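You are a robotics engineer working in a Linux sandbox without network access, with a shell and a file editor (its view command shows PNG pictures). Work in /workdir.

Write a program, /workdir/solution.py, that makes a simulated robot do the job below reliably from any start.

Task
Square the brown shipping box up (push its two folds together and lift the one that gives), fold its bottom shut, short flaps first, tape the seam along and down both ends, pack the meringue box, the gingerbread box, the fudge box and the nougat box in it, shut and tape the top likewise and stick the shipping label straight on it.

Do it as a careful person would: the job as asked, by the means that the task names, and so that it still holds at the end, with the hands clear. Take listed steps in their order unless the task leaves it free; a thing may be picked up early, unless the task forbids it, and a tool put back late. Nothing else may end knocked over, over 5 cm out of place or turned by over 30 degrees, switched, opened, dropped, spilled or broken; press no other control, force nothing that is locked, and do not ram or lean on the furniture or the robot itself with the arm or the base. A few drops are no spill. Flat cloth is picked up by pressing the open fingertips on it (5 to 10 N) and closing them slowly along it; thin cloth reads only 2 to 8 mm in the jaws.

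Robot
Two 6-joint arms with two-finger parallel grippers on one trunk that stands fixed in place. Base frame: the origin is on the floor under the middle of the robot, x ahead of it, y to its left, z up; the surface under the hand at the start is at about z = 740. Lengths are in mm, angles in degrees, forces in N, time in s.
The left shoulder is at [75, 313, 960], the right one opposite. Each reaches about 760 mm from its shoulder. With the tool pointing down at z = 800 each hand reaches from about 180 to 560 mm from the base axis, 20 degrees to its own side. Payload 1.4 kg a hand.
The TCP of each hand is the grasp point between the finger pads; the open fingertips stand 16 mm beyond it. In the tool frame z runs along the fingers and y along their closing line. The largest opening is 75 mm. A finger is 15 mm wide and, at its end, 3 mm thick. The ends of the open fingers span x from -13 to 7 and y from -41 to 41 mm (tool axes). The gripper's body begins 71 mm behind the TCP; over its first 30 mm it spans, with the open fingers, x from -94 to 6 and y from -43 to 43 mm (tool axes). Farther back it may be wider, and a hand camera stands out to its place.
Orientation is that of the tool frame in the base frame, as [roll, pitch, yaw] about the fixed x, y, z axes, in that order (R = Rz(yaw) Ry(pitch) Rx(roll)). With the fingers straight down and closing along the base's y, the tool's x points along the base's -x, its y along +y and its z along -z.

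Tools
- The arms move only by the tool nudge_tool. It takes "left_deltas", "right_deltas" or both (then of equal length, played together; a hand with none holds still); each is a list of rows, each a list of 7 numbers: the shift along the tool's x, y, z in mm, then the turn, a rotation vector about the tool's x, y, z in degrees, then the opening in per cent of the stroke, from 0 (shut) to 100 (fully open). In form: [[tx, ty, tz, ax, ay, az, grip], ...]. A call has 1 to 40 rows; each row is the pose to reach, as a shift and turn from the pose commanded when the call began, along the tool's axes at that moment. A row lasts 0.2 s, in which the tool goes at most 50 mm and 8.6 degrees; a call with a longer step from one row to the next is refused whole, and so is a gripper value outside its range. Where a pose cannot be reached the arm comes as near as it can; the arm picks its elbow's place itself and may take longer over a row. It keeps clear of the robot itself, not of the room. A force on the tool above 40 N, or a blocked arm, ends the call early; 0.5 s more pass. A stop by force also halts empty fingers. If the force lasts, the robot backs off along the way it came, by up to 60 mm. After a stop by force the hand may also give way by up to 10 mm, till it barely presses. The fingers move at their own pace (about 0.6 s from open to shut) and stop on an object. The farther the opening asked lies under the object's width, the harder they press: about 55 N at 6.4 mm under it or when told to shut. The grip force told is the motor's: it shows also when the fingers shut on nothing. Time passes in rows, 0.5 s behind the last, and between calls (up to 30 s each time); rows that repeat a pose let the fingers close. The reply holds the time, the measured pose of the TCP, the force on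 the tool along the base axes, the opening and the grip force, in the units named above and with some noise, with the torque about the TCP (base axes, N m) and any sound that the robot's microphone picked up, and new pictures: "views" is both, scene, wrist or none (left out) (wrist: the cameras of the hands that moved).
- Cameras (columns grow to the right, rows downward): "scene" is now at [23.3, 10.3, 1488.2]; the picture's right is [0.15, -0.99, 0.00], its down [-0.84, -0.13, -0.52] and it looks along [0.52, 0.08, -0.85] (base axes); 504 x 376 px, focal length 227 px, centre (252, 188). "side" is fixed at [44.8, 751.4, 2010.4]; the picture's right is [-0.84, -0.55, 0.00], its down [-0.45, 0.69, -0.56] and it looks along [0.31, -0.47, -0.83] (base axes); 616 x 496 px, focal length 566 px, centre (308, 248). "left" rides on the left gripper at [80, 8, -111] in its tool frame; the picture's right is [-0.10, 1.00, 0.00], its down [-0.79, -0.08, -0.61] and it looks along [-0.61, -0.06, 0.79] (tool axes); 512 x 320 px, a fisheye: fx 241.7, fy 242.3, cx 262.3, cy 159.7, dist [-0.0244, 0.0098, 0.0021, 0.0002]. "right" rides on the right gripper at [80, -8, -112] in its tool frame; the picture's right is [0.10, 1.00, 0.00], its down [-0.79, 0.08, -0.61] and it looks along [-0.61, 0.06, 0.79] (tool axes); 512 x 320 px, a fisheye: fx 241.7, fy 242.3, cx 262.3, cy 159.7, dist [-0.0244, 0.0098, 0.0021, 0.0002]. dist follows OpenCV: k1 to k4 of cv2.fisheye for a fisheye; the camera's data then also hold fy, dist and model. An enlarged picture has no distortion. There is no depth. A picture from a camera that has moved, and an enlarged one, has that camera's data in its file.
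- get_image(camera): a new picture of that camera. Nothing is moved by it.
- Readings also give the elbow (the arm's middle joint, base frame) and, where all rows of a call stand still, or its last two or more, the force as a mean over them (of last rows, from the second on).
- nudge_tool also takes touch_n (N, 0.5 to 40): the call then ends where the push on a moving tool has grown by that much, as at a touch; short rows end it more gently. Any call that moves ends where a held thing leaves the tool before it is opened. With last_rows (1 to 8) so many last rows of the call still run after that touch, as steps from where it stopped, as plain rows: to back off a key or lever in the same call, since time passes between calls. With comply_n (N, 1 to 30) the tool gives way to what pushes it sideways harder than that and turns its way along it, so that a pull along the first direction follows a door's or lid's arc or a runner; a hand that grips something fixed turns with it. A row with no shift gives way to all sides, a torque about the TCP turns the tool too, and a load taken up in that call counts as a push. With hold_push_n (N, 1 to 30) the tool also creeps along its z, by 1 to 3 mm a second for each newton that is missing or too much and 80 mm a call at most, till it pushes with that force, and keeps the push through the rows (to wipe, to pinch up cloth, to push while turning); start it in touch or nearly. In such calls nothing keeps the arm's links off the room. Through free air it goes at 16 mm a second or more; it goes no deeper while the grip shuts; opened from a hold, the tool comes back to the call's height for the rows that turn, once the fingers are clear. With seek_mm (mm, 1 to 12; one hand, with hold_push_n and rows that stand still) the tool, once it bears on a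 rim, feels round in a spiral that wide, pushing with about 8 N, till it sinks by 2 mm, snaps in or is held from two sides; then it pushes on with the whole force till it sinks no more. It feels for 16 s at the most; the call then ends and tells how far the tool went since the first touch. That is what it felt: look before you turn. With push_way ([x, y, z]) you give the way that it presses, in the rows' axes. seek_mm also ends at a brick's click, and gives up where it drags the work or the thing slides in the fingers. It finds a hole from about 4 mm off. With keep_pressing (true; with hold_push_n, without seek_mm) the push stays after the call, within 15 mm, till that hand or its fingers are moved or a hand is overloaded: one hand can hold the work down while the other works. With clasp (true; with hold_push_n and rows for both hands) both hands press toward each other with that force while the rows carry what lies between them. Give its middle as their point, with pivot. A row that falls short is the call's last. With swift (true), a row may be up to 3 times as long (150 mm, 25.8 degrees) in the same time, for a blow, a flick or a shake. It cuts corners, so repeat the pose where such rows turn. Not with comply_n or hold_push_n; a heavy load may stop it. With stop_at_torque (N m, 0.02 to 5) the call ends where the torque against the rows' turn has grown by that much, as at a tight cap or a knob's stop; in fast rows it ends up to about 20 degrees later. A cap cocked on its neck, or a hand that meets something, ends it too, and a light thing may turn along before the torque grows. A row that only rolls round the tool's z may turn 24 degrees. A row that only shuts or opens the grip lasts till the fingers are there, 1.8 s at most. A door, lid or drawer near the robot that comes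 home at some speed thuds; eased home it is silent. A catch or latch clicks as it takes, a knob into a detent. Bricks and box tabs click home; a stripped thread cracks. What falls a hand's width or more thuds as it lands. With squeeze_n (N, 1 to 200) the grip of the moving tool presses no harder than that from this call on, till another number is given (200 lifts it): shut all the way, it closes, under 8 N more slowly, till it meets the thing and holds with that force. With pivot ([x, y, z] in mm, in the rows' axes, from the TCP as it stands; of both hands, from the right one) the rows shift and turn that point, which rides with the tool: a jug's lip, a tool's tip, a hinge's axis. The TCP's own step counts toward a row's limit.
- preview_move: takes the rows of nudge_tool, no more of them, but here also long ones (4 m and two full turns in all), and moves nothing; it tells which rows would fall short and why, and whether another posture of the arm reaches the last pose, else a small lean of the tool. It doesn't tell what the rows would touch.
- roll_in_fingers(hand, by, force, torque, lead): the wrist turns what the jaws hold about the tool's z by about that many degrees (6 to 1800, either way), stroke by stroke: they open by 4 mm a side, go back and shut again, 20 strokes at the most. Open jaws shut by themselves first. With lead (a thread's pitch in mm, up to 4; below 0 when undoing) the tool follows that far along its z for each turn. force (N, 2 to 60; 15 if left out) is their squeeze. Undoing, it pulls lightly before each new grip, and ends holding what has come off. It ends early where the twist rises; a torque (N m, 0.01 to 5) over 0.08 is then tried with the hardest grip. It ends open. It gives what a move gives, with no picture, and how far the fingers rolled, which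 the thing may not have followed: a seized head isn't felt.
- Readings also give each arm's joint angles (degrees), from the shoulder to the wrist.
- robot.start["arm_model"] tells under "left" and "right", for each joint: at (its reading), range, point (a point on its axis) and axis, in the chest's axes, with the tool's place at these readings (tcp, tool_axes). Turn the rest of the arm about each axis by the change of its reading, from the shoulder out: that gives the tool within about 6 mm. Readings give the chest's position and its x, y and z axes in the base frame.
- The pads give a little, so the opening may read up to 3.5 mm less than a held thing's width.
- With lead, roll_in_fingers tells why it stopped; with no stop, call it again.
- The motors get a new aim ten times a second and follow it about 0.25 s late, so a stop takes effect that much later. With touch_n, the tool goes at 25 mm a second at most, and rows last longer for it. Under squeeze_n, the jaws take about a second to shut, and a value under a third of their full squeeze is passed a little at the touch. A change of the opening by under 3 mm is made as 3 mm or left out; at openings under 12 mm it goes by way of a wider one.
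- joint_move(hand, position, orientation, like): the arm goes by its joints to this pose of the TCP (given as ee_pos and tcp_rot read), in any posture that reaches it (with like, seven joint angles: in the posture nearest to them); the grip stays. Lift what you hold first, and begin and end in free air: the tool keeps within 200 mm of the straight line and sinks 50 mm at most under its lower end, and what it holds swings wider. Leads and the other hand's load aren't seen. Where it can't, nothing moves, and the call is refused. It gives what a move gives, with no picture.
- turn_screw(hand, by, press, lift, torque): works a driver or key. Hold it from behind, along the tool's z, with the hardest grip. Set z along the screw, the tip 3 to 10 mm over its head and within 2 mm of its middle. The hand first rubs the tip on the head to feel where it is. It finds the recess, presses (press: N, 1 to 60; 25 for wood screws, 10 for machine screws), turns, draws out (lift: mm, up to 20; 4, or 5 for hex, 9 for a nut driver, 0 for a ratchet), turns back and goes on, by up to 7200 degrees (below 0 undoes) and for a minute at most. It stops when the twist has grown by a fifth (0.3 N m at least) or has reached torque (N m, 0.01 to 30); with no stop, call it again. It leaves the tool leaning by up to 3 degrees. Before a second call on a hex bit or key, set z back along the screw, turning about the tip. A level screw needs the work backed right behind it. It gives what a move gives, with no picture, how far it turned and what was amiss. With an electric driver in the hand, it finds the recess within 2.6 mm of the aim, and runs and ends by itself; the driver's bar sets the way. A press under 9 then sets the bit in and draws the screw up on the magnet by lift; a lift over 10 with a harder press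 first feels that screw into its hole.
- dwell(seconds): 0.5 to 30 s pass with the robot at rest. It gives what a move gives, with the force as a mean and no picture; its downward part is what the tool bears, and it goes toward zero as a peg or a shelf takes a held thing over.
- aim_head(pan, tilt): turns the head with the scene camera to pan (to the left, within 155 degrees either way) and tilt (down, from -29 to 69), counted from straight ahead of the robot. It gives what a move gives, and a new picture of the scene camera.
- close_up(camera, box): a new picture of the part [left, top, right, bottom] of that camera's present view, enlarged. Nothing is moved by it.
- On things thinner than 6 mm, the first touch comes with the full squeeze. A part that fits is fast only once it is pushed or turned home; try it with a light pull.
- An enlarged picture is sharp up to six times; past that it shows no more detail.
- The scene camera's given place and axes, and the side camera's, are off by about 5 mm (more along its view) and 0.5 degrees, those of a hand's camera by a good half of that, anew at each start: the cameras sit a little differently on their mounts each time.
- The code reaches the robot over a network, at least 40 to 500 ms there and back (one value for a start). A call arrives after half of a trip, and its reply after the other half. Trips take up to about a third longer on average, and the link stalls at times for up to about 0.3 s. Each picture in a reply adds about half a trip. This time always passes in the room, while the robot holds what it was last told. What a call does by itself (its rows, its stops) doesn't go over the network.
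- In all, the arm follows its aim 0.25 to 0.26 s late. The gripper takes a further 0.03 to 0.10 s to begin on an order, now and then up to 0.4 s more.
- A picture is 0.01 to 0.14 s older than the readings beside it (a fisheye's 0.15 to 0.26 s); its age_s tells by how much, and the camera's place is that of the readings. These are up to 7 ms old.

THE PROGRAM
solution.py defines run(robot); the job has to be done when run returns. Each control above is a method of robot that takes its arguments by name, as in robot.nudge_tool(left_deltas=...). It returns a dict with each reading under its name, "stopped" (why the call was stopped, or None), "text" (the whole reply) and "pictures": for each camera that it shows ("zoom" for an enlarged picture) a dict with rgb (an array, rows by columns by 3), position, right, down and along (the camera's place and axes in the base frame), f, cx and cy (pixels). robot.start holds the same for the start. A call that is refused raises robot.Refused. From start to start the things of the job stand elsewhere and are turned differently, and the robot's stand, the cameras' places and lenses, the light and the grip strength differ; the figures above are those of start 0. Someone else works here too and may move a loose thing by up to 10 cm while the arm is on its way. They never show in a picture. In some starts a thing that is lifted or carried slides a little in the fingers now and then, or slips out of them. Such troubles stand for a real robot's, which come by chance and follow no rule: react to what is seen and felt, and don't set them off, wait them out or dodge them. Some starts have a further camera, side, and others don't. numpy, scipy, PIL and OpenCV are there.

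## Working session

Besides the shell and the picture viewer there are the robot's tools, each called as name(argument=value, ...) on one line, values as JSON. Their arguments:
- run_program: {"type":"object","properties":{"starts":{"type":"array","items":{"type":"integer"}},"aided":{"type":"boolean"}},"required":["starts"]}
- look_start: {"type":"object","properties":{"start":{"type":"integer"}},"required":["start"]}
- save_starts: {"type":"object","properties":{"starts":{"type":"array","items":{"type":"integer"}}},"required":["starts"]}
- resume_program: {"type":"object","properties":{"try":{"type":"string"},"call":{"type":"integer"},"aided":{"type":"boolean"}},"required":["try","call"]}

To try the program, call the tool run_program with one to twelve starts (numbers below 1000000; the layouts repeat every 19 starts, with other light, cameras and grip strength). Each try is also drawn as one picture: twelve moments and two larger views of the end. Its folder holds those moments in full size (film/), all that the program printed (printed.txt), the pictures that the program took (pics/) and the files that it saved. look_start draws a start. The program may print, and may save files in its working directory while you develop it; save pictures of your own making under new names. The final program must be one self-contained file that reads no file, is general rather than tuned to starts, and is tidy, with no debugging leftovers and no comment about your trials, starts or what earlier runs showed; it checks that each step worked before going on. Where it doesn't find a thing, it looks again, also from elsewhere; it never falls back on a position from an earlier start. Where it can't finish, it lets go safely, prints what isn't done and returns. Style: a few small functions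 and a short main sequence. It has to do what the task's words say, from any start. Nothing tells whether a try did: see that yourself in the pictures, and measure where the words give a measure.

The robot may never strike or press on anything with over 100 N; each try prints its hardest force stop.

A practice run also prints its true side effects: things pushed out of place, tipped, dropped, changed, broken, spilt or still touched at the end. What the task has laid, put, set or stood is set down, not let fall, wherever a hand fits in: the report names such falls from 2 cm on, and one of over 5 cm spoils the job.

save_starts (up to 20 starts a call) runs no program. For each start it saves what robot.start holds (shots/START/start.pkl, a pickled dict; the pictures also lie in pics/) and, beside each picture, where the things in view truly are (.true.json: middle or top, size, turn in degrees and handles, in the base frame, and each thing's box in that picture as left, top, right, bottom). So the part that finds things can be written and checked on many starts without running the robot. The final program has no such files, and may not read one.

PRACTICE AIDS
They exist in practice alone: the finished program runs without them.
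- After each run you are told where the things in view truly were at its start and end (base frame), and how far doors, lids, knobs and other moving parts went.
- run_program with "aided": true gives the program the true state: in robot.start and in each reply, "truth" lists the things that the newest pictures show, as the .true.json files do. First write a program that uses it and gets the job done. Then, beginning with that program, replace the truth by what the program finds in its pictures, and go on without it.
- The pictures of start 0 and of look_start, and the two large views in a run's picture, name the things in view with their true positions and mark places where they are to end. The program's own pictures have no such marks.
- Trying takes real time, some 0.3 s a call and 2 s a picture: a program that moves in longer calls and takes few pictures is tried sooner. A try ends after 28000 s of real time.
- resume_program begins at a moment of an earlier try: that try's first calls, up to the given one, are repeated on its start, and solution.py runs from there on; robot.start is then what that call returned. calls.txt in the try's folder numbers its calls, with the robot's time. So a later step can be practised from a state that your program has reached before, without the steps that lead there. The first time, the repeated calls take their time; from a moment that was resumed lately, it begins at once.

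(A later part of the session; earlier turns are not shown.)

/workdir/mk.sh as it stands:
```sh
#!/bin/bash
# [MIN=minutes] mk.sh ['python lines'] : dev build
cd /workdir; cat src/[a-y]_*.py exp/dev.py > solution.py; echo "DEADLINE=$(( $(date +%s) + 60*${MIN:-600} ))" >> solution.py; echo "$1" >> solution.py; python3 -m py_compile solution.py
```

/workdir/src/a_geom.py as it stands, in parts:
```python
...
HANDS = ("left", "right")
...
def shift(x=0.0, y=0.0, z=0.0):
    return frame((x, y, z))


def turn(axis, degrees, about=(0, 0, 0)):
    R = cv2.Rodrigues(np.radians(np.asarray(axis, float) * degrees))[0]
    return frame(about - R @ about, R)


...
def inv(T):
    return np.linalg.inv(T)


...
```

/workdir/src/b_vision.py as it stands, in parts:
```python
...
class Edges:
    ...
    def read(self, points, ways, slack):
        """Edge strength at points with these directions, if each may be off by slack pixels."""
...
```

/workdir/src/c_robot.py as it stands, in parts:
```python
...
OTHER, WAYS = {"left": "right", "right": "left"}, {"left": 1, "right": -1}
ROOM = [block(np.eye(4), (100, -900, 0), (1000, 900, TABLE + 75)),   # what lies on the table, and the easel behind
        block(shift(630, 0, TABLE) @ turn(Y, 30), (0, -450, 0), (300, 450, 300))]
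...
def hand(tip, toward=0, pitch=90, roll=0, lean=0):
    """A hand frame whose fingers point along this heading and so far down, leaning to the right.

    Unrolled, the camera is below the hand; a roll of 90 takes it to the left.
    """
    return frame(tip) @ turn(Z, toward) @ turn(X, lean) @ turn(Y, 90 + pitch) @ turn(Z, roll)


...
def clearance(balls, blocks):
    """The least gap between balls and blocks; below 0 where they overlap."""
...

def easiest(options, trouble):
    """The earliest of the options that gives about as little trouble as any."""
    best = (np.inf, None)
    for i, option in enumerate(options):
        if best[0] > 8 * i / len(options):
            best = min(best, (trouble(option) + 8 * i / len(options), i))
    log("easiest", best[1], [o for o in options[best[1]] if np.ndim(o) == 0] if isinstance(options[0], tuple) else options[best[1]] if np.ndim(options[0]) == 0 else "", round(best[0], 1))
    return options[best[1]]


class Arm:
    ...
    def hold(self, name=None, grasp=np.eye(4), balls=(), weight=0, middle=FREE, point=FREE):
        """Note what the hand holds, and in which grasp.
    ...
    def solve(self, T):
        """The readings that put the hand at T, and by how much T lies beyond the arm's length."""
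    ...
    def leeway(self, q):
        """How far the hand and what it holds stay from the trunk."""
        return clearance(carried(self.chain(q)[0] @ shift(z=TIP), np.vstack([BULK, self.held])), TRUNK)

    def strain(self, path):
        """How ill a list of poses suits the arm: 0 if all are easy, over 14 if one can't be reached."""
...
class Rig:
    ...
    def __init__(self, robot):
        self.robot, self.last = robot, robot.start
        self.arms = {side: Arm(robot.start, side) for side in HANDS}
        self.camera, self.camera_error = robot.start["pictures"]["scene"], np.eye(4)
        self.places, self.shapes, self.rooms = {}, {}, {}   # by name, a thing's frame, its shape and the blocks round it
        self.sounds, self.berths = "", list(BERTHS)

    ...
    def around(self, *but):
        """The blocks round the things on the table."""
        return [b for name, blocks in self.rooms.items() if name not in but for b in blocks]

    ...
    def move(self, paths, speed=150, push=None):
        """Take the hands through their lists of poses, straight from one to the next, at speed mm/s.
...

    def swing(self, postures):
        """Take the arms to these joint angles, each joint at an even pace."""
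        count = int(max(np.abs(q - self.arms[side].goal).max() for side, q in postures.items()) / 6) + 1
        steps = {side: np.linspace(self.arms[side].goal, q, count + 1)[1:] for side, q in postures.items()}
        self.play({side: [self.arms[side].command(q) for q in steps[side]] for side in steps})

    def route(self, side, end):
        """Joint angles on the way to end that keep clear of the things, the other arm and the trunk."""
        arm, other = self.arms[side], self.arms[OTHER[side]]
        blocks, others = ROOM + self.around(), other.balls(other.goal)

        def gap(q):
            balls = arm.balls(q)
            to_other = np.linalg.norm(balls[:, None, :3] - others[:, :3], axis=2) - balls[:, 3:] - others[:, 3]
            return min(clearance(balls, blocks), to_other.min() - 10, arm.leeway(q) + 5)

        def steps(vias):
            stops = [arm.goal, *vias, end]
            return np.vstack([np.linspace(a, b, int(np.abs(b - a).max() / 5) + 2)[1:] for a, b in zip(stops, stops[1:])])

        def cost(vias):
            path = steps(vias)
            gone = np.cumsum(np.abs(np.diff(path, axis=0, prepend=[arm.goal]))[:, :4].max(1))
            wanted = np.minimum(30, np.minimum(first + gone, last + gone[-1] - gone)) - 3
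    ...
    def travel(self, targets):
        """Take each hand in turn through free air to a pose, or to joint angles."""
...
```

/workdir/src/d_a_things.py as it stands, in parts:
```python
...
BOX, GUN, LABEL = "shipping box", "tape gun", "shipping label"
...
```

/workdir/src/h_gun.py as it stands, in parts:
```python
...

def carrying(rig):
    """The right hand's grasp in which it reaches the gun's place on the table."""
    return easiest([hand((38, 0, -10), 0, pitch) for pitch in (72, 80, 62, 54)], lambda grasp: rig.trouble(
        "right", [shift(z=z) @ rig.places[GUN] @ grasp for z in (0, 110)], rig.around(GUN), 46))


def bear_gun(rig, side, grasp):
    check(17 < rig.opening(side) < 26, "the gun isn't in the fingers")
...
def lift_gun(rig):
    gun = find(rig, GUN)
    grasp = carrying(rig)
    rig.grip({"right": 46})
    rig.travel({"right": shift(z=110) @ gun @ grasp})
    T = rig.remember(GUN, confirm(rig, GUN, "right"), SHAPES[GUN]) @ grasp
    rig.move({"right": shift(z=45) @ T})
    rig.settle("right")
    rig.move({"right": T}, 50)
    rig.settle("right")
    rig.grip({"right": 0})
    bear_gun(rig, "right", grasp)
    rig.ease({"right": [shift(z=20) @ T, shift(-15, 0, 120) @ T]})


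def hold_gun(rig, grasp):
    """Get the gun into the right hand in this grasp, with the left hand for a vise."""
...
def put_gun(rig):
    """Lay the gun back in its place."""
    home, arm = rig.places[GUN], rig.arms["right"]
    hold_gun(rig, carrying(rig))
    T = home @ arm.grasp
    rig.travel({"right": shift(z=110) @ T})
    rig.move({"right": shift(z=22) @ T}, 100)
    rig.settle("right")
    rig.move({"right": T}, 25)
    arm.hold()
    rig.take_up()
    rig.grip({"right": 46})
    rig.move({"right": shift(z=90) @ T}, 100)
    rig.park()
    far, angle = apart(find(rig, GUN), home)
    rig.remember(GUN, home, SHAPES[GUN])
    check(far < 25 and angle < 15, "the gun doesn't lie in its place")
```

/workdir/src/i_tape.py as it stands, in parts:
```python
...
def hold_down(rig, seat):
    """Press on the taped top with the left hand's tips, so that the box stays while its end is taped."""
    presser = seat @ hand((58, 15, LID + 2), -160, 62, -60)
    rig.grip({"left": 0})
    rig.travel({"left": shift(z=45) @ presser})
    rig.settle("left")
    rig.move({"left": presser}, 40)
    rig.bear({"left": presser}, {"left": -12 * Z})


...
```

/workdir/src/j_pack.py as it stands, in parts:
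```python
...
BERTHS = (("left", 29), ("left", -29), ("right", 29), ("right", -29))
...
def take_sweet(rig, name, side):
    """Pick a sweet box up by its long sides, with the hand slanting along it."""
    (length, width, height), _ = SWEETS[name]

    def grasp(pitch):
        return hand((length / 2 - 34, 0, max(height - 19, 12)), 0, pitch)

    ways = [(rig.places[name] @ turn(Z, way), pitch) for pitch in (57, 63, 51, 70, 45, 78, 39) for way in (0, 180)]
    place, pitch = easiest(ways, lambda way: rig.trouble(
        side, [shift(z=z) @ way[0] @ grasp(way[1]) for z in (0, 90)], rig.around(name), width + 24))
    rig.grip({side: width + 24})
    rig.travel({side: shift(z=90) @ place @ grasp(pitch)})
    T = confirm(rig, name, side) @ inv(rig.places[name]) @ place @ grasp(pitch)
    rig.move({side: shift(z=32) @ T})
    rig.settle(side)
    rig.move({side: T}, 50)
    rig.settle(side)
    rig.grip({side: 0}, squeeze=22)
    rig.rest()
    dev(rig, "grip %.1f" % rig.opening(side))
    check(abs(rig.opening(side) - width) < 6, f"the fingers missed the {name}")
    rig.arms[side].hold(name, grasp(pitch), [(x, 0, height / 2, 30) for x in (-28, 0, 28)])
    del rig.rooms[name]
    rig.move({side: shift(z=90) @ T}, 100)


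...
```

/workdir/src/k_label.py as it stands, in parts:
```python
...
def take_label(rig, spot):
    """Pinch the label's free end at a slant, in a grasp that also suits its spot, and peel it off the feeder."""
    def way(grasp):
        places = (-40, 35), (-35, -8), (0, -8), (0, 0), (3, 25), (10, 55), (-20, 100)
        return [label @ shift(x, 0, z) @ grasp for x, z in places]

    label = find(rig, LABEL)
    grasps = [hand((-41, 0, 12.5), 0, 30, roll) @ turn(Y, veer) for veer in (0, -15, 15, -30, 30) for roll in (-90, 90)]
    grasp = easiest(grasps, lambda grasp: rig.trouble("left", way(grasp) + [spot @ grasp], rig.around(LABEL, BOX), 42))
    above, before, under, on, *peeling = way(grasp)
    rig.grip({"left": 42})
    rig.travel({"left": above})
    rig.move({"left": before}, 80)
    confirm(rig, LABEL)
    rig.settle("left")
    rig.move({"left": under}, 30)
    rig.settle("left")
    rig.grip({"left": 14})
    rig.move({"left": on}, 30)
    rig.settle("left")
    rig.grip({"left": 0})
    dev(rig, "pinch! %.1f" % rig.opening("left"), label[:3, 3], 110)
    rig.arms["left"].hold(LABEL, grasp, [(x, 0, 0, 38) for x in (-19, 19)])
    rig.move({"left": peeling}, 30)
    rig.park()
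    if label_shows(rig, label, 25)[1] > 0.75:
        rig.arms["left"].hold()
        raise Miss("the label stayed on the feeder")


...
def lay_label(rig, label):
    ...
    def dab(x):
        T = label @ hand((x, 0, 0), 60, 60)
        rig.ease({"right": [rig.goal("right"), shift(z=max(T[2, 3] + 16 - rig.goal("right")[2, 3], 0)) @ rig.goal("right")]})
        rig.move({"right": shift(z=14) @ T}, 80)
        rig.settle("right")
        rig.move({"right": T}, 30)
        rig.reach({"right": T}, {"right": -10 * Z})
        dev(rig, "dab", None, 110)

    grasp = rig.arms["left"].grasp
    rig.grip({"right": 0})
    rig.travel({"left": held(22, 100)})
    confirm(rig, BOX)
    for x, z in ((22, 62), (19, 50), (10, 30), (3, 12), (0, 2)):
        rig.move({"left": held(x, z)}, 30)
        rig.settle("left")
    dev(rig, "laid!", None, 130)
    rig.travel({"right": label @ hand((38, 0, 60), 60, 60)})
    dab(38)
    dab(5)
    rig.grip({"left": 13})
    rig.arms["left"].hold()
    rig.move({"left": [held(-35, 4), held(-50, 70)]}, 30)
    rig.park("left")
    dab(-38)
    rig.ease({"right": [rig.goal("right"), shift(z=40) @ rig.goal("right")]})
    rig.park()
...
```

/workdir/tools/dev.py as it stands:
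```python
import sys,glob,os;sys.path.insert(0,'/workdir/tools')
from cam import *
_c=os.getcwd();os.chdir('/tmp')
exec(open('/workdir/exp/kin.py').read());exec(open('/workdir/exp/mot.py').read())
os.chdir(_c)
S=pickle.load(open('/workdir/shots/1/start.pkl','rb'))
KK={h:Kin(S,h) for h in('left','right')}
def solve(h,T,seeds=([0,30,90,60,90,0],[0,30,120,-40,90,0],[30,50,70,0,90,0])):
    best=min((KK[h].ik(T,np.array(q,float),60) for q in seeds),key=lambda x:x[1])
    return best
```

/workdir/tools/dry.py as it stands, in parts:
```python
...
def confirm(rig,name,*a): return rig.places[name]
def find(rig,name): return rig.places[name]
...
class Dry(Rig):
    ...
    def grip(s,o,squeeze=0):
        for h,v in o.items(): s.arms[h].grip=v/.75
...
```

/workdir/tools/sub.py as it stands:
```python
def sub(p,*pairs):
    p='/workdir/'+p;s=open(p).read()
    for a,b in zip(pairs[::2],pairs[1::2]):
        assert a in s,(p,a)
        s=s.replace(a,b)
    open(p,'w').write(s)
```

```bash
cd /workdir && cat > /tmp/ed.py <<'EOF'
exec(open('tools/sub.py').read())
sub('src/h_gun.py',
'''def carrying(rig):
    """The right hand's grasp in which it reaches the gun's place on the table."""
    return easiest([hand((38, 0, -10), 0, pitch) for pitch in (72, 80, 62, 54)], lambda grasp: rig.trouble(
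        "right", [shift(z=z) @ rig.places[GUN] @ grasp for z in (0, 110)], rig.around(GUN), 46))


''','',
'''    gun = find(rig, GUN)
    grasp = carrying(rig)
''','''    """Pick the gun up in a grasp in which the right hand reaches its place on the table."""
    gun = find(rig, GUN)
    grasp = rig.lifting = easiest([hand((38, 0, -10), 0, pitch) for pitch in (72, 80, 62, 54)], lambda grasp: rig.trouble(
        "right", [shift(z=z) @ gun @ grasp for z in (0, 110)], rig.around(GUN), 46))
''','hold_gun(rig, carrying(rig))','hold_gun(rig, rig.lifting)')
sub('src/c_robot.py','''        self.sounds, self.berths = "", list(BERTHS)''','''        self.sounds, self.berths, self.lifting = "", list(BERTHS), None''',
'''    def swing(self, postures):''','''    def spacing(self, side, q):
        """How far an arm at these joint angles is from the other one."""
        other = self.arms[OTHER[side]]
        balls, others = self.arms[side].balls(q), other.balls(other.goal)
        return (np.linalg.norm(balls[:, None, :3] - others[:, :3], axis=2) - balls[:, 3:] - others[:, 3]).min()

    def swing(self, postures):''',
'''        arm, other = self.arms[side], self.arms[OTHER[side]]
        blocks, others = ROOM + self.around(), other.balls(other.goal)

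        def gap(q):
            balls = arm.balls(q)
            to_other = np.linalg.norm(balls[:, None, :3] - others[:, :3], axis=2) - balls[:, 3:] - others[:, 3]
            return min(clearance(balls, blocks), to_other.min() - 10, arm.leeway(q) + 5)
''','''        arm, other = self.arms[side], self.arms[OTHER[side]]
        blocks, others = ROOM + self.around(), other.balls(other.goal)

        def gap(q):
            balls = arm.balls(q)
            return min(clearance(balls, blocks), spacing(balls, others) - 10, arm.leeway(q) + 5)
''')
s=open('src/c_robot.py').read()
i=s.index('    def spacing(self, side, q):');j=s.index('    def swing(self')
s=s[:i]+s[j:]
s=s.replace('''def easiest(options''','''def spacing(balls, others):
    """The least gap between two sets of balls."""
    return (np.linalg.norm(balls[:, None, :3] - others[:, :3], axis=2) - balls[:, 3:] - others[:, 3]).min()


def easiest(options''')
open('src/c_robot.py','w').write(s)
sub('src/i_tape.py','rig.travel({"left": shift(z=45) @ presser})','rig.travel({"left": shift(z=8) @ presser @ shift(z=-28)})')
sub('src/j_pack.py',
'''    def grasp(pitch):
        return hand((length / 2 - 34, 0, max(height - 19, 12)), 0, pitch)

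    ways = [(rig.places[name] @ turn(Z, way), pitch) for pitch in (57, 63, 51, 70, 45, 78, 39) for way in (0, 180)]
    place, pitch = easiest(ways, lambda way: rig.trouble(
        side, [shift(z=z) @ way[0] @ grasp(way[1]) for z in (0, 90)], rig.around(name), width + 24))
    rig.grip({side: width + 24})
    rig.travel({side: shift(z=90) @ place @ grasp(pitch)})
    T = confirm(rig, name, side) @ inv(rig.places[name]) @ place @ grasp(pitch)
''','''    def grasp(pitch, lean=0, end=0):
        return turn(Z, end) @ hand((length / 2 - 34, 0, max(height - 19, 12 + abs(lean) / 5)), 0, pitch, lean=lean)

    def trouble(way):
        poses = [shift(z=z) @ rig.places[name] @ grasp(*way) for z in (0, 90)]
        return rig.trouble(side, poses, rig.around(name), width + 24) + abs(way[1]) / 3

    way = easiest([(pitch, lean, end) for pitch in (57, 63, 51, 70, 45, 78, 39, 86)
                   for lean in (0, 10, -10, 20, -20) for end in (0, 180)], trouble)
    rig.grip({side: width + 24})
    rig.travel({side: shift(z=90) @ rig.places[name] @ grasp(*way)})
    T = confirm(rig, name, side) @ grasp(*way)
''','hold(name, grasp(pitch),','hold(name, grasp(way[0]),')
sub('src/k_label.py',
'''        T = label @ hand((x, 0, 0), 60, 60)
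''','''        T = label @ hand((x, 0, 0), *way)
''',
'''    grasp = rig.arms["left"].grasp
    rig.grip({"right": 0})
''','''    def trouble(way):
        T = label @ hand((5, 0, 0), *way)
        return right.strain(T) + max(25 - spacing(right.balls(right.solve(T)[0]), left.balls(left.goal)[:-2]), 0)

    left, right = (rig.arms[side] for side in HANDS)
    grasp = left.grasp
    rig.grip({"right": 0})
''',
'''    rig.travel({"right": label @ hand((38, 0, 60), 60, 60)})
''','''    way = easiest([(toward, pitch, roll) for roll in (0, 40, -40) for pitch in (60, 54) for toward in (60, 90, 120, 150)], trouble)
    rig.travel({"right": label @ hand((38, 0, 60), *way)})
''','''    rig.arms["left"].hold()
    rig.move({"left": [held''','''    left.hold()
    rig.move({"left": [held''')
EOF
python3 /tmp/ed.py; (E=0 python3 tools/dry.py '(4,10)' '[7,8,10,11,12,13,18]' > /tmp/d0.txt &  E=5 python3 tools/dry.py '(6,16,2)' '[7,8,10,11,12,13,18]' > /tmp/d1.txt; wait); sort -n /tmp/d0.txt /tmp/d1.txt | cut -c1-900
```

```text
2  ['12pack [86, 0, 0] 7']
4  ['11pack [63, 0, 0] 1', '12pack [57, 0, 180] 0', '13pack 5 2', '18stick_  4', '18stick_ [90, 60, 0] 0']
6  ['4stand_ -35 5', '5fold_s -35 5', '6fold_l -35 5', '7tape -35 5', '9turn_o -35 5', '10pack -35 5', '10pack -35 5', '11pack -35 5', '12pack -35 5', '13pack -35 5', '14fold_s -35 5', '15fold_l -35 5', '16tape -35 5']
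10  ['10pack [57, 20, 180] 8', '11pack [70, 0, 0] 3', '13pack [78, -20, 0] 12', '13pack 5 2']
16  
```

```bash
cd /workdir && MIN=45 ./mk.sh 'TRIES=3' && python3 -c "import ast;ast.parse(open('solution.py').read())"
```

```text
(no output)
```

run_program(starts=[0,2,4,5,6,7,8,9,10,13,14,17], aided=true)

```text
start 0: the program ran to its end; ended at 772 s after 419 calls; force stops 0; side effects: none; picture: runs/098_start0/film.png
truly, at the start (base frame, mm): meringue box middle [397.0, 285.0, 761.0], turned -116.0 degrees; brown shipping box inside top [465.0, 97.0, 824.0], turned -119.0 degrees; gingerbread box middle [386.0, 494.0, 757.0], turned -124.0 degrees; fudge box middle [631.0, -405.0, 755.0], turned 38.0 degrees; nougat box middle [439.0, -404.0, 754.0], turned -151.0 degrees; shipping label middle [512.0, 390.0, 815.0], turned -109.0 degrees; brown shipping box right bottom flap middle [335.0, -49.0, 744.0], turned to -0.0 degrees (shut 90.0, open 0.0); brown shipping box back bottom flap middle [346.0, -20.0, 751.0], turned to 0.0 degrees (shut 90.0, open 0.0); brown shipping box back wall middle [426.0, -65.0, 751.0], turned to 178.0 degrees (shut 90.0, open 0.0); brown shipping box back top flap middle [506.0, -109.0, 751.0], turned to 0.5 degrees (shut 90.0, open 0.0); brown shipping box front bottom flap middle [424.0, 119.0, 742.0], turned to 0.0 degrees (shut 90.0, open 0.0); red tape gun middle [566.0, -213.0, 769.0], turned -7.0 degrees; brown shipping box left bottom flap middle [442.0, 144.0, 749.0], turned to 0.0 degrees (shut 90.0, open 0.0); brown shipping box left wall middle [518.0, 101.0, 749.0], turned to 2.0 degrees (shut 90.0, open 0.0); brown shipping box front top flap middle [584.0, 31.0, 742.0], turned to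 -0.0 degrees (shut 90.0, open 0.0); brown shipping box left top flap middle [595.0, 59.0, 749.0], turned to 0.0 degrees (shut 90.0, open 0.0)
truly, at the end (base frame, mm): brown shipping box middle [392.0, -66.0, 871.0], turned -22.0 degrees; meringue box middle [385.0, 298.0, 761.0], turned -133.0 degrees; brown shipping box inside top [423.0, 10.0, 916.0], turned -22.0 degrees; gingerbread box middle [386.0, 494.0, 757.0], turned -124.0 degrees; fudge box middle [631.0, -405.0, 755.0], turned 38.0 degrees; nougat box middle [439.0, -404.0, 754.0], turned -151.0 degrees; shipping label middle [512.0, 390.0, 815.0], turned -109.0 degrees; short toadstool stem middle [448.0, -620.0, 777.0], turned -90.0 degrees; label feeder middle [537.0, 382.0, 777.0], turned -109.0 degrees; tall toadstool stem middle [498.0, -670.0, 788.0], turned -90.0 degrees; short toadstool stem middle [448.0, -720.0, 777.0], turned -90.0 degrees; chocolate fir middle [548.0, -620.0, 795.0], turned -90.0 degrees; chocolate fir middle [548.0, -670.0, 795.0], turned -90.0 degrees; cake pillar middle [598.0, -620.0, 801.0], turned -90.0 degrees; drying block middle [523.0, -695.0, 754.0], turned -90.0 degrees; chocolate fir middle [548.0, -720.0, 795.0], turned -90.0 degrees
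truly, parts that move: brown shipping box right bottom flap turns from 90 (shut) to 0 (open) degrees: -0 at the start, -0 to 133.6 on the way, 86.4 at the end; brown shipping box back bottom flap turns from 90 (shut) to 0 (open) degrees: 0 at the start, -2 to 79.5 on the way, 40.8 at the end; brown shipping box back wall turns from 90 (shut) to 0 (open) degrees: 178 at the start, 45 to 178 on the way, 90.2 at the end; brown shipping box back top flap turns from 90 (shut) to 0 (open) degrees: 0.5 at the start, -6 to 2.6 on the way, 1 at the end; brown shipping box front bottom flap turns from 90 (shut) to 0 (open) degrees: 0 at the start, -0.8 to 81.4 on the way, 40 at the end; brown shipping box left bottom flap turns from 90 (shut) to 0 (open) degrees: 0 at the start, 0 to 137 on the way, 86.4 at the end; brown shipping box left wall turns from 90 (shut) to 0 (open) degrees: 2 at the start, 2 to 135 on the way, 89.8 at the end; brown shipping box front top flap turns from 90 (shut) to 0 (open) degrees: -0 at the start, -1 to 12.8 on the way, 0.8 at the end
Stopped, because an arm can't get there. Not done: tape the bottom; put the tape gun back; turn the box over; pack the meringue box; pack the gingerbread box; pack the fudge box; pack the nougat box; fold the top's short flaps; fold the top's long flaps; tape the top; put the tape gun back; stick the label on

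start 2: the program ran to its end; ended at 1645 s after 799 calls; force stops 0; side effects: none; picture: runs/098_start2/film.png
truly, at the start (base frame, mm): meringue box middle [299.0, 331.0, 761.0], turned 21.0 degrees; brown shipping box inside top [312.0, 129.0, 823.0], turned -83.0 degrees; gingerbread box middle [307.0, 452.0, 757.0], turned -174.0 degrees; fudge box middle [294.0, -393.0, 755.0], turned -6.0 degrees; nougat box middle [421.0, -422.0, 754.0], turned -126.0 degrees; shipping label middle [443.0, 361.0, 815.0], turned -109.0 degrees; label feeder middle [467.0, 353.0, 777.0], turned -109.0 degrees; brown shipping box left wall middle [352.0, 164.0, 748.0], turned to 2.0 degrees (shut 90.0, open 0.0); brown shipping box left top flap middle [439.0, 174.0, 748.0], turned to 0.0 degrees (shut 90.0, open 0.0); brown shipping box left bottom flap middle [266.0, 154.0, 748.0], turned to 0.0 degrees (shut 90.0, open 0.0); red tape gun middle [415.0, -233.0, 769.0], turned -13.0 degrees; short toadstool stem middle [348.0, -620.0, 777.0], turned -90.0 degrees; brown shipping box front top flap middle [447.0, 145.0, 742.0], turned to 0.0 degrees (shut 90.0, open 0.0); brown shipping box front bottom flap middle [265.0, 124.0, 742.0], turned to 0.0 degrees (shut 90.0, open 0.0); chocolate fir middle [448.0, -620.0, 795.0], turned -90.0 degrees; tall toadstool stem middle [398.0, -670.0, 788.0], turned -90.0 degrees
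truly, at the end (base frame, mm): brown shipping box middle [330.0, -31.0, 792.0], turned 105.0 degrees; meringue box middle [454.0, -39.0, 768.0], turned -76.0 degrees; brown shipping box inside top [409.0, -10.0, 748.0], turned 105.0 degrees; gingerbread box middle [396.0, -53.0, 764.0], turned 105.0 degrees; fudge box middle [371.0, 38.0, 762.0], turned 105.0 degrees; nougat box middle [422.0, 57.0, 761.0], turned -75.0 degrees; shipping label middle [443.0, 361.0, 815.0], turned -109.0 degrees; short toadstool stem middle [348.0, -620.0, 777.0], turned -90.0 degrees; chocolate fir middle [448.0, -620.0, 795.0], turned -90.0 degrees; tall toadstool stem middle [398.0, -670.0, 788.0], turned -90.0 degrees; label feeder middle [467.0, 353.0, 777.0], turned -109.0 degrees; chocolate fir middle [448.0, -670.0, 795.0], turned -90.0 degrees; short toadstool stem middle [348.0, -720.0, 777.0], turned -90.0 degrees; cake pillar middle [498.0, -620.0, 801.0], turned -90.0 degrees; cake pillar middle [498.0, -670.0, 801.0], turned -90.0 degrees; drying block middle [423.0, -695.0, 754.0], turned -90.0 degrees
truly, parts that move: brown shipping box left wall turns from 90 (shut) to 0 (open) degrees: 2 at the start, 2 to 135 on the way, 89 at the end; brown shipping box left top flap turns from 90 (shut) to 0 (open) degrees: 0 at the start, -1.8 to 127.2 on the way, 76.9 at the end; brown shipping box left bottom flap turns from 90 (shut) to 0 (open) degrees: 0 at the start, -0.3 to 136 on the way, 89.7 at the end; brown shipping box front top flap turns from 90 (shut) to 0 (open) degrees: 0 at the start, -3.2 to 16.3 on the way, 2.7 at the end; brown shipping box front bottom flap turns from 90 (shut) to 0 (open) degrees: 0 at the start, -1.5 to 90.3 on the way, 90 at the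 end; brown shipping box back wall turns from 90 (shut) to 0 (open) degrees: 178 at the start, 45 to 178 on the way, 91 at the end; brown shipping box back bottom flap turns from 90 (shut) to 0 (open) degrees: 0 at the start, -2 to 90.3 on the way, 90 at the end; brown shipping box back top flap turns from 90 (shut) to 0 (open) degrees: 0 at the start, -1.7 to 3.9 on the way, -0.4 at the end

start 4: the program ran to its end; ended at 1943 s after 1113 calls; force stops 0; side effects: order gun is still touched; picture: runs/098_start4/film.png
truly, at the start (base frame, mm): meringue box middle [373.0, 403.0, 761.0], turned 19.0 degrees; brown shipping box inside top [333.0, 30.0, 823.0], turned -90.0 degrees; gingerbread box middle [250.0, 234.0, 757.0], turned 72.0 degrees; fudge box middle [271.0, -542.0, 755.0], turned 149.0 degrees; nougat box middle [382.0, -527.0, 754.0], turned -5.0 degrees; shipping label middle [483.0, 250.0, 815.0], turned -90.0 degrees; brown shipping box left bottom flap middle [291.0, 60.0, 748.0], turned to 0.0 degrees (shut 90.0, open 0.0); brown shipping box left wall middle [378.0, 60.0, 748.0], turned to 2.0 degrees (shut 90.0, open 0.0); brown shipping box front bottom flap middle [287.0, 30.0, 742.0], turned to 0.0 degrees (shut 90.0, open 0.0); short toadstool stem middle [348.0, -720.0, 777.0], turned -90.0 degrees; red tape gun middle [387.0, -353.0, 769.0], turned -2.0 degrees; chocolate fir middle [448.0, -720.0, 795.0], turned -90.0 degrees; brown shipping box left top flap middle [465.0, 60.0, 748.0], turned to 0.0 degrees (shut 90.0, open 0.0); cake pillar middle [498.0, -720.0, 801.0], turned -90.0 degrees; label feeder middle [509.0, 250.0, 777.0], turned -90.0 degrees; tall toadstool stem middle [398.0, -770.0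, 788.0], turned -90.0 degrees
truly, at the end (base frame, mm): brown shipping box middle [405.0, -92.0, 792.0], turned 151.0 degrees; meringue box middle [512.0, -14.0, 768.0], turned -33.0 degrees; brown shipping box inside top [444.0, -21.0, 748.0], turned 151.0 degrees; gingerbread box middle [471.0, -66.0, 764.0], turned -29.0 degrees; fudge box middle [386.0, -19.0, 762.0], turned -29.0 degrees; nougat box middle [408.0, 33.0, 761.0], turned 151.0 degrees; shipping label middle [483.0, 250.0, 815.0], turned -90.0 degrees; red tape gun middle [204.0, -463.0, 1001.0], turned 140.0 degrees; short toadstool stem middle [348.0, -720.0, 777.0], turned -90.0 degrees; chocolate fir middle [448.0, -720.0, 795.0], turned -90.0 degrees; tall toadstool stem middle [398.0, -770.0, 788.0], turned -90.0 degrees; cake pillar middle [498.0, -720.0, 801.0], turned -90.0 degrees; label feeder middle [509.0, 250.0, 777.0], turned -90.0 degrees; chocolate fir middle [448.0, -770.0, 795.0], turned -90.0 degrees; short toadstool stem middle [348.0, -820.0, 777.0], turned -90.0 degrees; cake pillar middle [498.0, -770.0, 801.0], turned -90.0 degrees
truly, parts that move: brown shipping box left bottom flap turns from 90 (shut) to 0 (open) degrees: 0 at the start, 0 to 136.1 on the way, 89.7 at the end; brown shipping box left wall turns from 90 (shut) to 0 (open) degrees: 2 at the start, 2 to 135 on the way, 89.5 at the end; brown shipping box front bottom flap turns from 90 (shut) to 0 (open) degrees: 0 at the start, -2.7 to 90.3 on the way, 90 at the end; brown shipping box left top flap turns from 90 (shut) to 0 (open) degrees: 0 at the start, -1.5 to 127.3 on the way, 90 at the end; brown shipping box right bottom flap turns from 90 (shut) to 0 (open) degrees: -0 at the start, -0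 to 132.2 on the way, 89.7 at the end; brown shipping box front top flap turns from 90 (shut) to 0 (open) degrees: 0 at the start, -2.1 to 90.4 on the way, 90.2 at the end; brown shipping box back wall turns from 90 (shut) to 0 (open) degrees: 178 at the start, 45 to 178 on the way, 90.5 at the end; brown shipping box back bottom flap turns from 90 (shut) to 0 (open) degrees: 0 at the start, -1.9 to 90.3 on the way, 90 at the end

start 5: the program ran to its end; ended at 1188 s after 617 calls; force stops 0; side effects: none; picture: runs/098_start5/film.png
truly, at the start (base frame, mm): brown shipping box middle [336.0, 0.0, 742.0], turned -62.0 degrees; meringue box middle [342.0, 211.0, 761.0], turned 19.0 degrees; brown shipping box inside top [297.0, -21.0, 823.0], turned -62.0 degrees; gingerbread box middle [320.0, 326.0, 757.0], turned 142.0 degrees; fudge box middle [308.0, -590.0, 755.0], turned -82.0 degrees; nougat box middle [519.0, -469.0, 754.0], turned -56.0 degrees; shipping label middle [543.0, 224.0, 815.0], turned -112.0 degrees; brown shipping box back bottom flap middle [330.0, -184.0, 751.0], turned to 0.0 degrees (shut 90.0, open 0.0); brown shipping box back wall middle [411.0, -141.0, 751.0], turned to 178.0 degrees (shut 90.0, open 0.0); brown shipping box back top flap middle [491.0, -99.0, 751.0], turned to 0.0 degrees (shut 90.0, open 0.0); red tape gun middle [445.0, -322.0, 769.0], turned 2.0 degrees; brown shipping box front bottom flap middle [255.0, -43.0, 742.0], turned to 0.0 degrees (shut 90.0, open 0.0); brown shipping box left bottom flap middle [245.0, -14.0, 748.0], turned to 0.0 degrees (shut 90.0, open 0.0); brown shipping box left wall middle [322.0, 27.0, 748.0], turned to 2.0 degrees (shut 90.0, open 0.0); brown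 shipping box front top flap middle [417.0, 43.0, 742.0], turned to 0.0 degrees (shut 90.0, open 0.0); brown shipping box left top flap middle [399.0, 68.0, 748.0], turned to 0.0 degrees (shut 90.0, open 0.0)
truly, at the end (base frame, mm): brown shipping box middle [427.0, -82.0, 871.0], turned -24.0 degrees; meringue box middle [342.0, 211.0, 761.0], turned 19.0 degrees; brown shipping box inside top [460.0, -8.0, 916.0], turned -24.0 degrees; gingerbread box middle [320.0, 326.0, 757.0], turned 142.0 degrees; fudge box middle [308.0, -590.0, 755.0], turned -82.0 degrees; nougat box middle [519.0, -469.0, 754.0], turned -56.0 degrees; shipping label middle [543.0, 224.0, 815.0], turned -112.0 degrees; short toadstool stem middle [348.0, -720.0, 777.0], turned -90.0 degrees; red tape gun middle [443.0, -324.0, 769.0], turned 3.0 degrees; chocolate fir middle [448.0, -720.0, 795.0], turned -90.0 degrees; tall toadstool stem middle [398.0, -770.0, 788.0], turned -90.0 degrees; cake pillar middle [498.0, -720.0, 801.0], turned -90.0 degrees; chocolate fir middle [448.0, -770.0, 795.0], turned -90.0 degrees; short toadstool stem middle [348.0, -820.0, 777.0], turned -90.0 degrees; cake pillar middle [498.0, -770.0, 801.0], turned -90.0 degrees; drying block middle [423.0, -795.0, 754.0], turned -90.0 degrees
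truly, parts that move: brown shipping box back bottom flap turns from 90 (shut) to 0 (open) degrees: 0 at the start, -1.9 to 90.3 on the way, 90.2 at the end; brown shipping box back wall turns from 90 (shut) to 0 (open) degrees: 178 at the start, 45 to 178 on the way, 90.1 at the end; brown shipping box back top flap turns from 90 (shut) to 0 (open) degrees: 0 at the start, -4.9 to 2.9 on the way, 2 at the end; brown shipping box front bottom flap turns from 90 (shut) to 0 (open) degrees: 0 at the start, -1.6 to 90.3 on the way, 90.1 at the end; brown shipping box left bottom flap turns from 90 (shut) to 0 (open) degrees: 0 at the start, 0 to 134.7 on the way, 90 at the end; brown shipping box left wall turns from 90 (shut) to 0 (open) degrees: 2 at the start, 2 to 135 on the way, 89.9 at the end; brown shipping box front top flap turns from 90 (shut) to 0 (open) degrees: 0 at the start, -0.5 to 17.7 on the way, 7.1 at the end; brown shipping box left top flap turns from 90 (shut) to 0 (open) degrees: 0 at the start, 0 to 0.1 on the way, -0 at the end
Stopped, because the roller has left its track. Not done: tape the bottom; put the tape gun back; turn the box over; pack the meringue box; pack the gingerbread box; pack the fudge box; pack the nougat box; fold the top's short flaps; fold the top's long flaps; tape the top; put the tape gun back; stick the label on

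start 6: the program ran to its end; ended at 1139 s after 661 calls; force stops 0; side effects: none; picture: runs/098_start6/film.png
truly, at the start (base frame, mm): brown shipping box middle [397.0, -43.0, 742.0], turned -119.0 degrees; meringue box middle [255.0, 170.0, 761.0], turned -59.0 degrees; brown shipping box inside top [358.0, -22.0, 823.0], turned -119.0 degrees; gingerbread box middle [362.0, 192.0, 757.0], turned -64.0 degrees; fudge box middle [275.0, -572.0, 755.0], turned 156.0 degrees; nougat box middle [467.0, -554.0, 754.0], turned -60.0 degrees; shipping label middle [535.0, 182.0, 815.0], turned -105.0 degrees; brown shipping box left bottom flap middle [335.0, 26.0, 748.0], turned to 0.0 degrees (shut 90.0, open 0.0); brown shipping box front bottom flap middle [317.0, 1.0, 742.0], turned to 0.0 degrees (shut 90.0, open 0.0); brown shipping box left wall middle [412.0, -17.0, 748.0], turned to 2.0 degrees (shut 90.0, open 0.0); short toadstool stem middle [348.0, -770.0, 777.0], turned -90.0 degrees; brown shipping box left top flap middle [488.0, -59.0, 748.0], turned to 0.0 degrees (shut 90.0, open 0.0); label feeder middle [560.0, 176.0, 777.0], turned -105.0 degrees; chocolate fir middle [448.0, -770.0, 795.0], turned -90.0 degrees; brown shipping box front top flap middle [477.0, -87.0, 742.0], turned to 0.0 degrees (shut 90.0, open 0.0); brown shipping box back bottom flap middle [240.0, -139.0, 751.0], turned to 0.0 degrees (shut 90.0, open 0.0)
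truly, at the end (base frame, mm): brown shipping box middle [317.0, -219.0, 792.0], turned 141.0 degrees; meringue box middle [255.0, 170.0, 761.0], turned -59.0 degrees; brown shipping box inside top [368.0, -156.0, 748.0], turned 141.0 degrees; gingerbread box middle [362.0, 193.0, 757.0], turned -64.0 degrees; fudge box middle [275.0, -572.0, 755.0], turned 156.0 degrees; nougat box middle [467.0, -554.0, 754.0], turned -60.0 degrees; shipping label middle [535.0, 182.0, 815.0], turned -105.0 degrees; brown shipping box front top flap middle [317.0, -218.0, 884.0], turned to 1.1 degrees (shut 90.0, open 0.0); brown shipping box left top flap middle [455.0, -226.0, 880.0], turned to -1.5 degrees (shut 90.0, open 0.0); red tape gun middle [474.0, -370.0, 769.0], turned 17.0 degrees; brown shipping box left wall middle [454.0, -225.0, 792.0], turned to 88.9 degrees (shut 90.0, open 0.0); short toadstool stem middle [348.0, -770.0, 777.0], turned -90.0 degrees; brown shipping box front bottom flap middle [342.0, -187.0, 742.0], turned to 90.0 degrees (shut 90.0, open 0.0); brown shipping box right top flap middle [281.0, -84.0, 880.0], turned to 0.1 degrees (shut 90.0, open 0.0); brown shipping box left bottom flap middle [422.0, -200.0, 745.0], turned to 89.8 degrees (shut 90.0, open 0.0); chocolate fir middle [448.0, -770.0, 795.0], turned -90.0 degrees
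truly, parts that move: brown shipping box left bottom flap turns from 90 (shut) to 0 (open) degrees: 0 at the start, 0 to 137.1 on the way, 89.8 at the end; brown shipping box front bottom flap turns from 90 (shut) to 0 (open) degrees: 0 at the start, -3.7 to 90.3 on the way, 90 at the end; brown shipping box left wall turns from 90 (shut) to 0 (open) degrees: 2 at the start, 2 to 135 on the way, 88.9 at the end; brown shipping box left top flap turns from 90 (shut) to 0 (open) degrees: 0 at the start, -1.5 to 0.1 on the way, -1.5 at the end; brown shipping box front top flap turns from 90 (shut) to 0 (open) degrees: 0 at the start, -1 to 16.6 on the way, 1.1 at the end; brown shipping box back bottom flap turns from 90 (shut) to 0 (open) degrees: 0 at the start, -2 to 90.3 on the way, 90.1 at the end; brown shipping box right top flap turns from 90 (shut) to 0 (open) degrees: -0 at the start, -0 to 0.2 on the way, 0.1 at the end; brown shipping box right wall turns from 90 (shut) to 0 (open) degrees: 2 at the start, 2 to 135 on the way, 88.9 at the end
Stopped, because the box can't be made out. Not done: turn the box over; pack the meringue box; pack the gingerbread box; pack the fudge box; pack the nougat box; fold the top's short flaps; fold the top's long flaps; tape the top; put the tape gun back; stick the label on

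start 7: the program ran to its end; ended at 927 s after 401 calls; force stops 0; side effects: order gun is still touched; picture: runs/098_start7/film.png
truly, at the start (base frame, mm): brown shipping box middle [532.0, 182.0, 742.0], turned -103.0 degrees; meringue box middle [358.0, 310.0, 761.0], turned -98.0 degrees; brown shipping box inside top [488.0, 192.0, 823.0], turned -103.0 degrees; gingerbread box middle [444.0, 474.0, 757.0], turned 68.0 degrees; fudge box middle [325.0, -419.0, 755.0], turned 121.0 degrees; nougat box middle [454.0, -434.0, 754.0], turned 166.0 degrees; shipping label middle [564.0, 388.0, 815.0], turned -98.0 degrees; brown shipping box left bottom flap middle [453.0, 231.0, 748.0], turned to 0.0 degrees (shut 90.0, open 0.0); brown shipping box front bottom flap middle [442.0, 202.0, 742.0], turned to 0.0 degrees (shut 90.0, open 0.0); short toadstool stem middle [398.0, -620.0, 777.0], turned -90.0 degrees; brown shipping box back bottom flap middle [408.0, 46.0, 751.0], turned to 0.0 degrees (shut 90.0, open 0.0); brown shipping box left wall middle [538.0, 212.0, 748.0], turned to 2.0 degrees (shut 90.0, open 0.0); brown shipping box right bottom flap middle [405.0, 16.0, 745.0], turned to -0.0 degrees (shut 90.0, open 0.0); chocolate fir middle [498.0, -620.0, 795.0], turned -90.0 degrees; tall toadstool stem middle [448.0, -670.0, 788.0], turned -90.0 degrees; brown shipping box back wall middle [497.0, 26.0, 751.0], turned to 178.0 degrees (shut 90.0, open 0.0)
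truly, at the end (base frame, mm): brown shipping box middle [427.0, -46.0, 871.0], turned -19.0 degrees; meringue box middle [314.0, 312.0, 761.0], turned -110.0 degrees; brown shipping box inside top [453.0, 32.0, 916.0], turned -19.0 degrees; gingerbread box middle [444.0, 474.0, 757.0], turned 68.0 degrees; fudge box middle [325.0, -419.0, 755.0], turned 121.0 degrees; nougat box middle [454.0, -434.0, 754.0], turned 166.0 degrees; shipping label middle [564.0, 388.0, 815.0], turned -98.0 degrees; brown shipping box front bottom flap middle [437.0, -17.0, 949.0], turned to 48.8 degrees (shut 90.0, open 0.0); red tape gun middle [436.0, 19.0, 1022.0], turned 109.0 degrees; brown shipping box right bottom flap middle [521.0, 9.0, 921.0], turned to 86.8 degrees (shut 90.0, open 0.0); brown shipping box back bottom flap middle [472.0, 84.0, 953.0], turned to 41.3 degrees (shut 90.0, open 0.0); brown shipping box left bottom flap middle [386.0, 55.0, 920.0], turned to 87.3 degrees (shut 90.0, open 0.0); brown shipping box right wall middle [560.0, -4.0, 871.0], turned to 89.6 degrees (shut 90.0, open 0.0); brown shipping box back wall middle [481.0, 109.0, 871.0], turned to 90.4 degrees (shut 90.0, open 0.0); brown shipping box left wall middle [348.0, 68.0, 871.0], turned to 89.6 degrees (shut 90.0, open 0.0); brown shipping box front top flap middle [427.0, -46.0, 780.0], turned to -0.0 degrees (shut 90.0, open 0.0)
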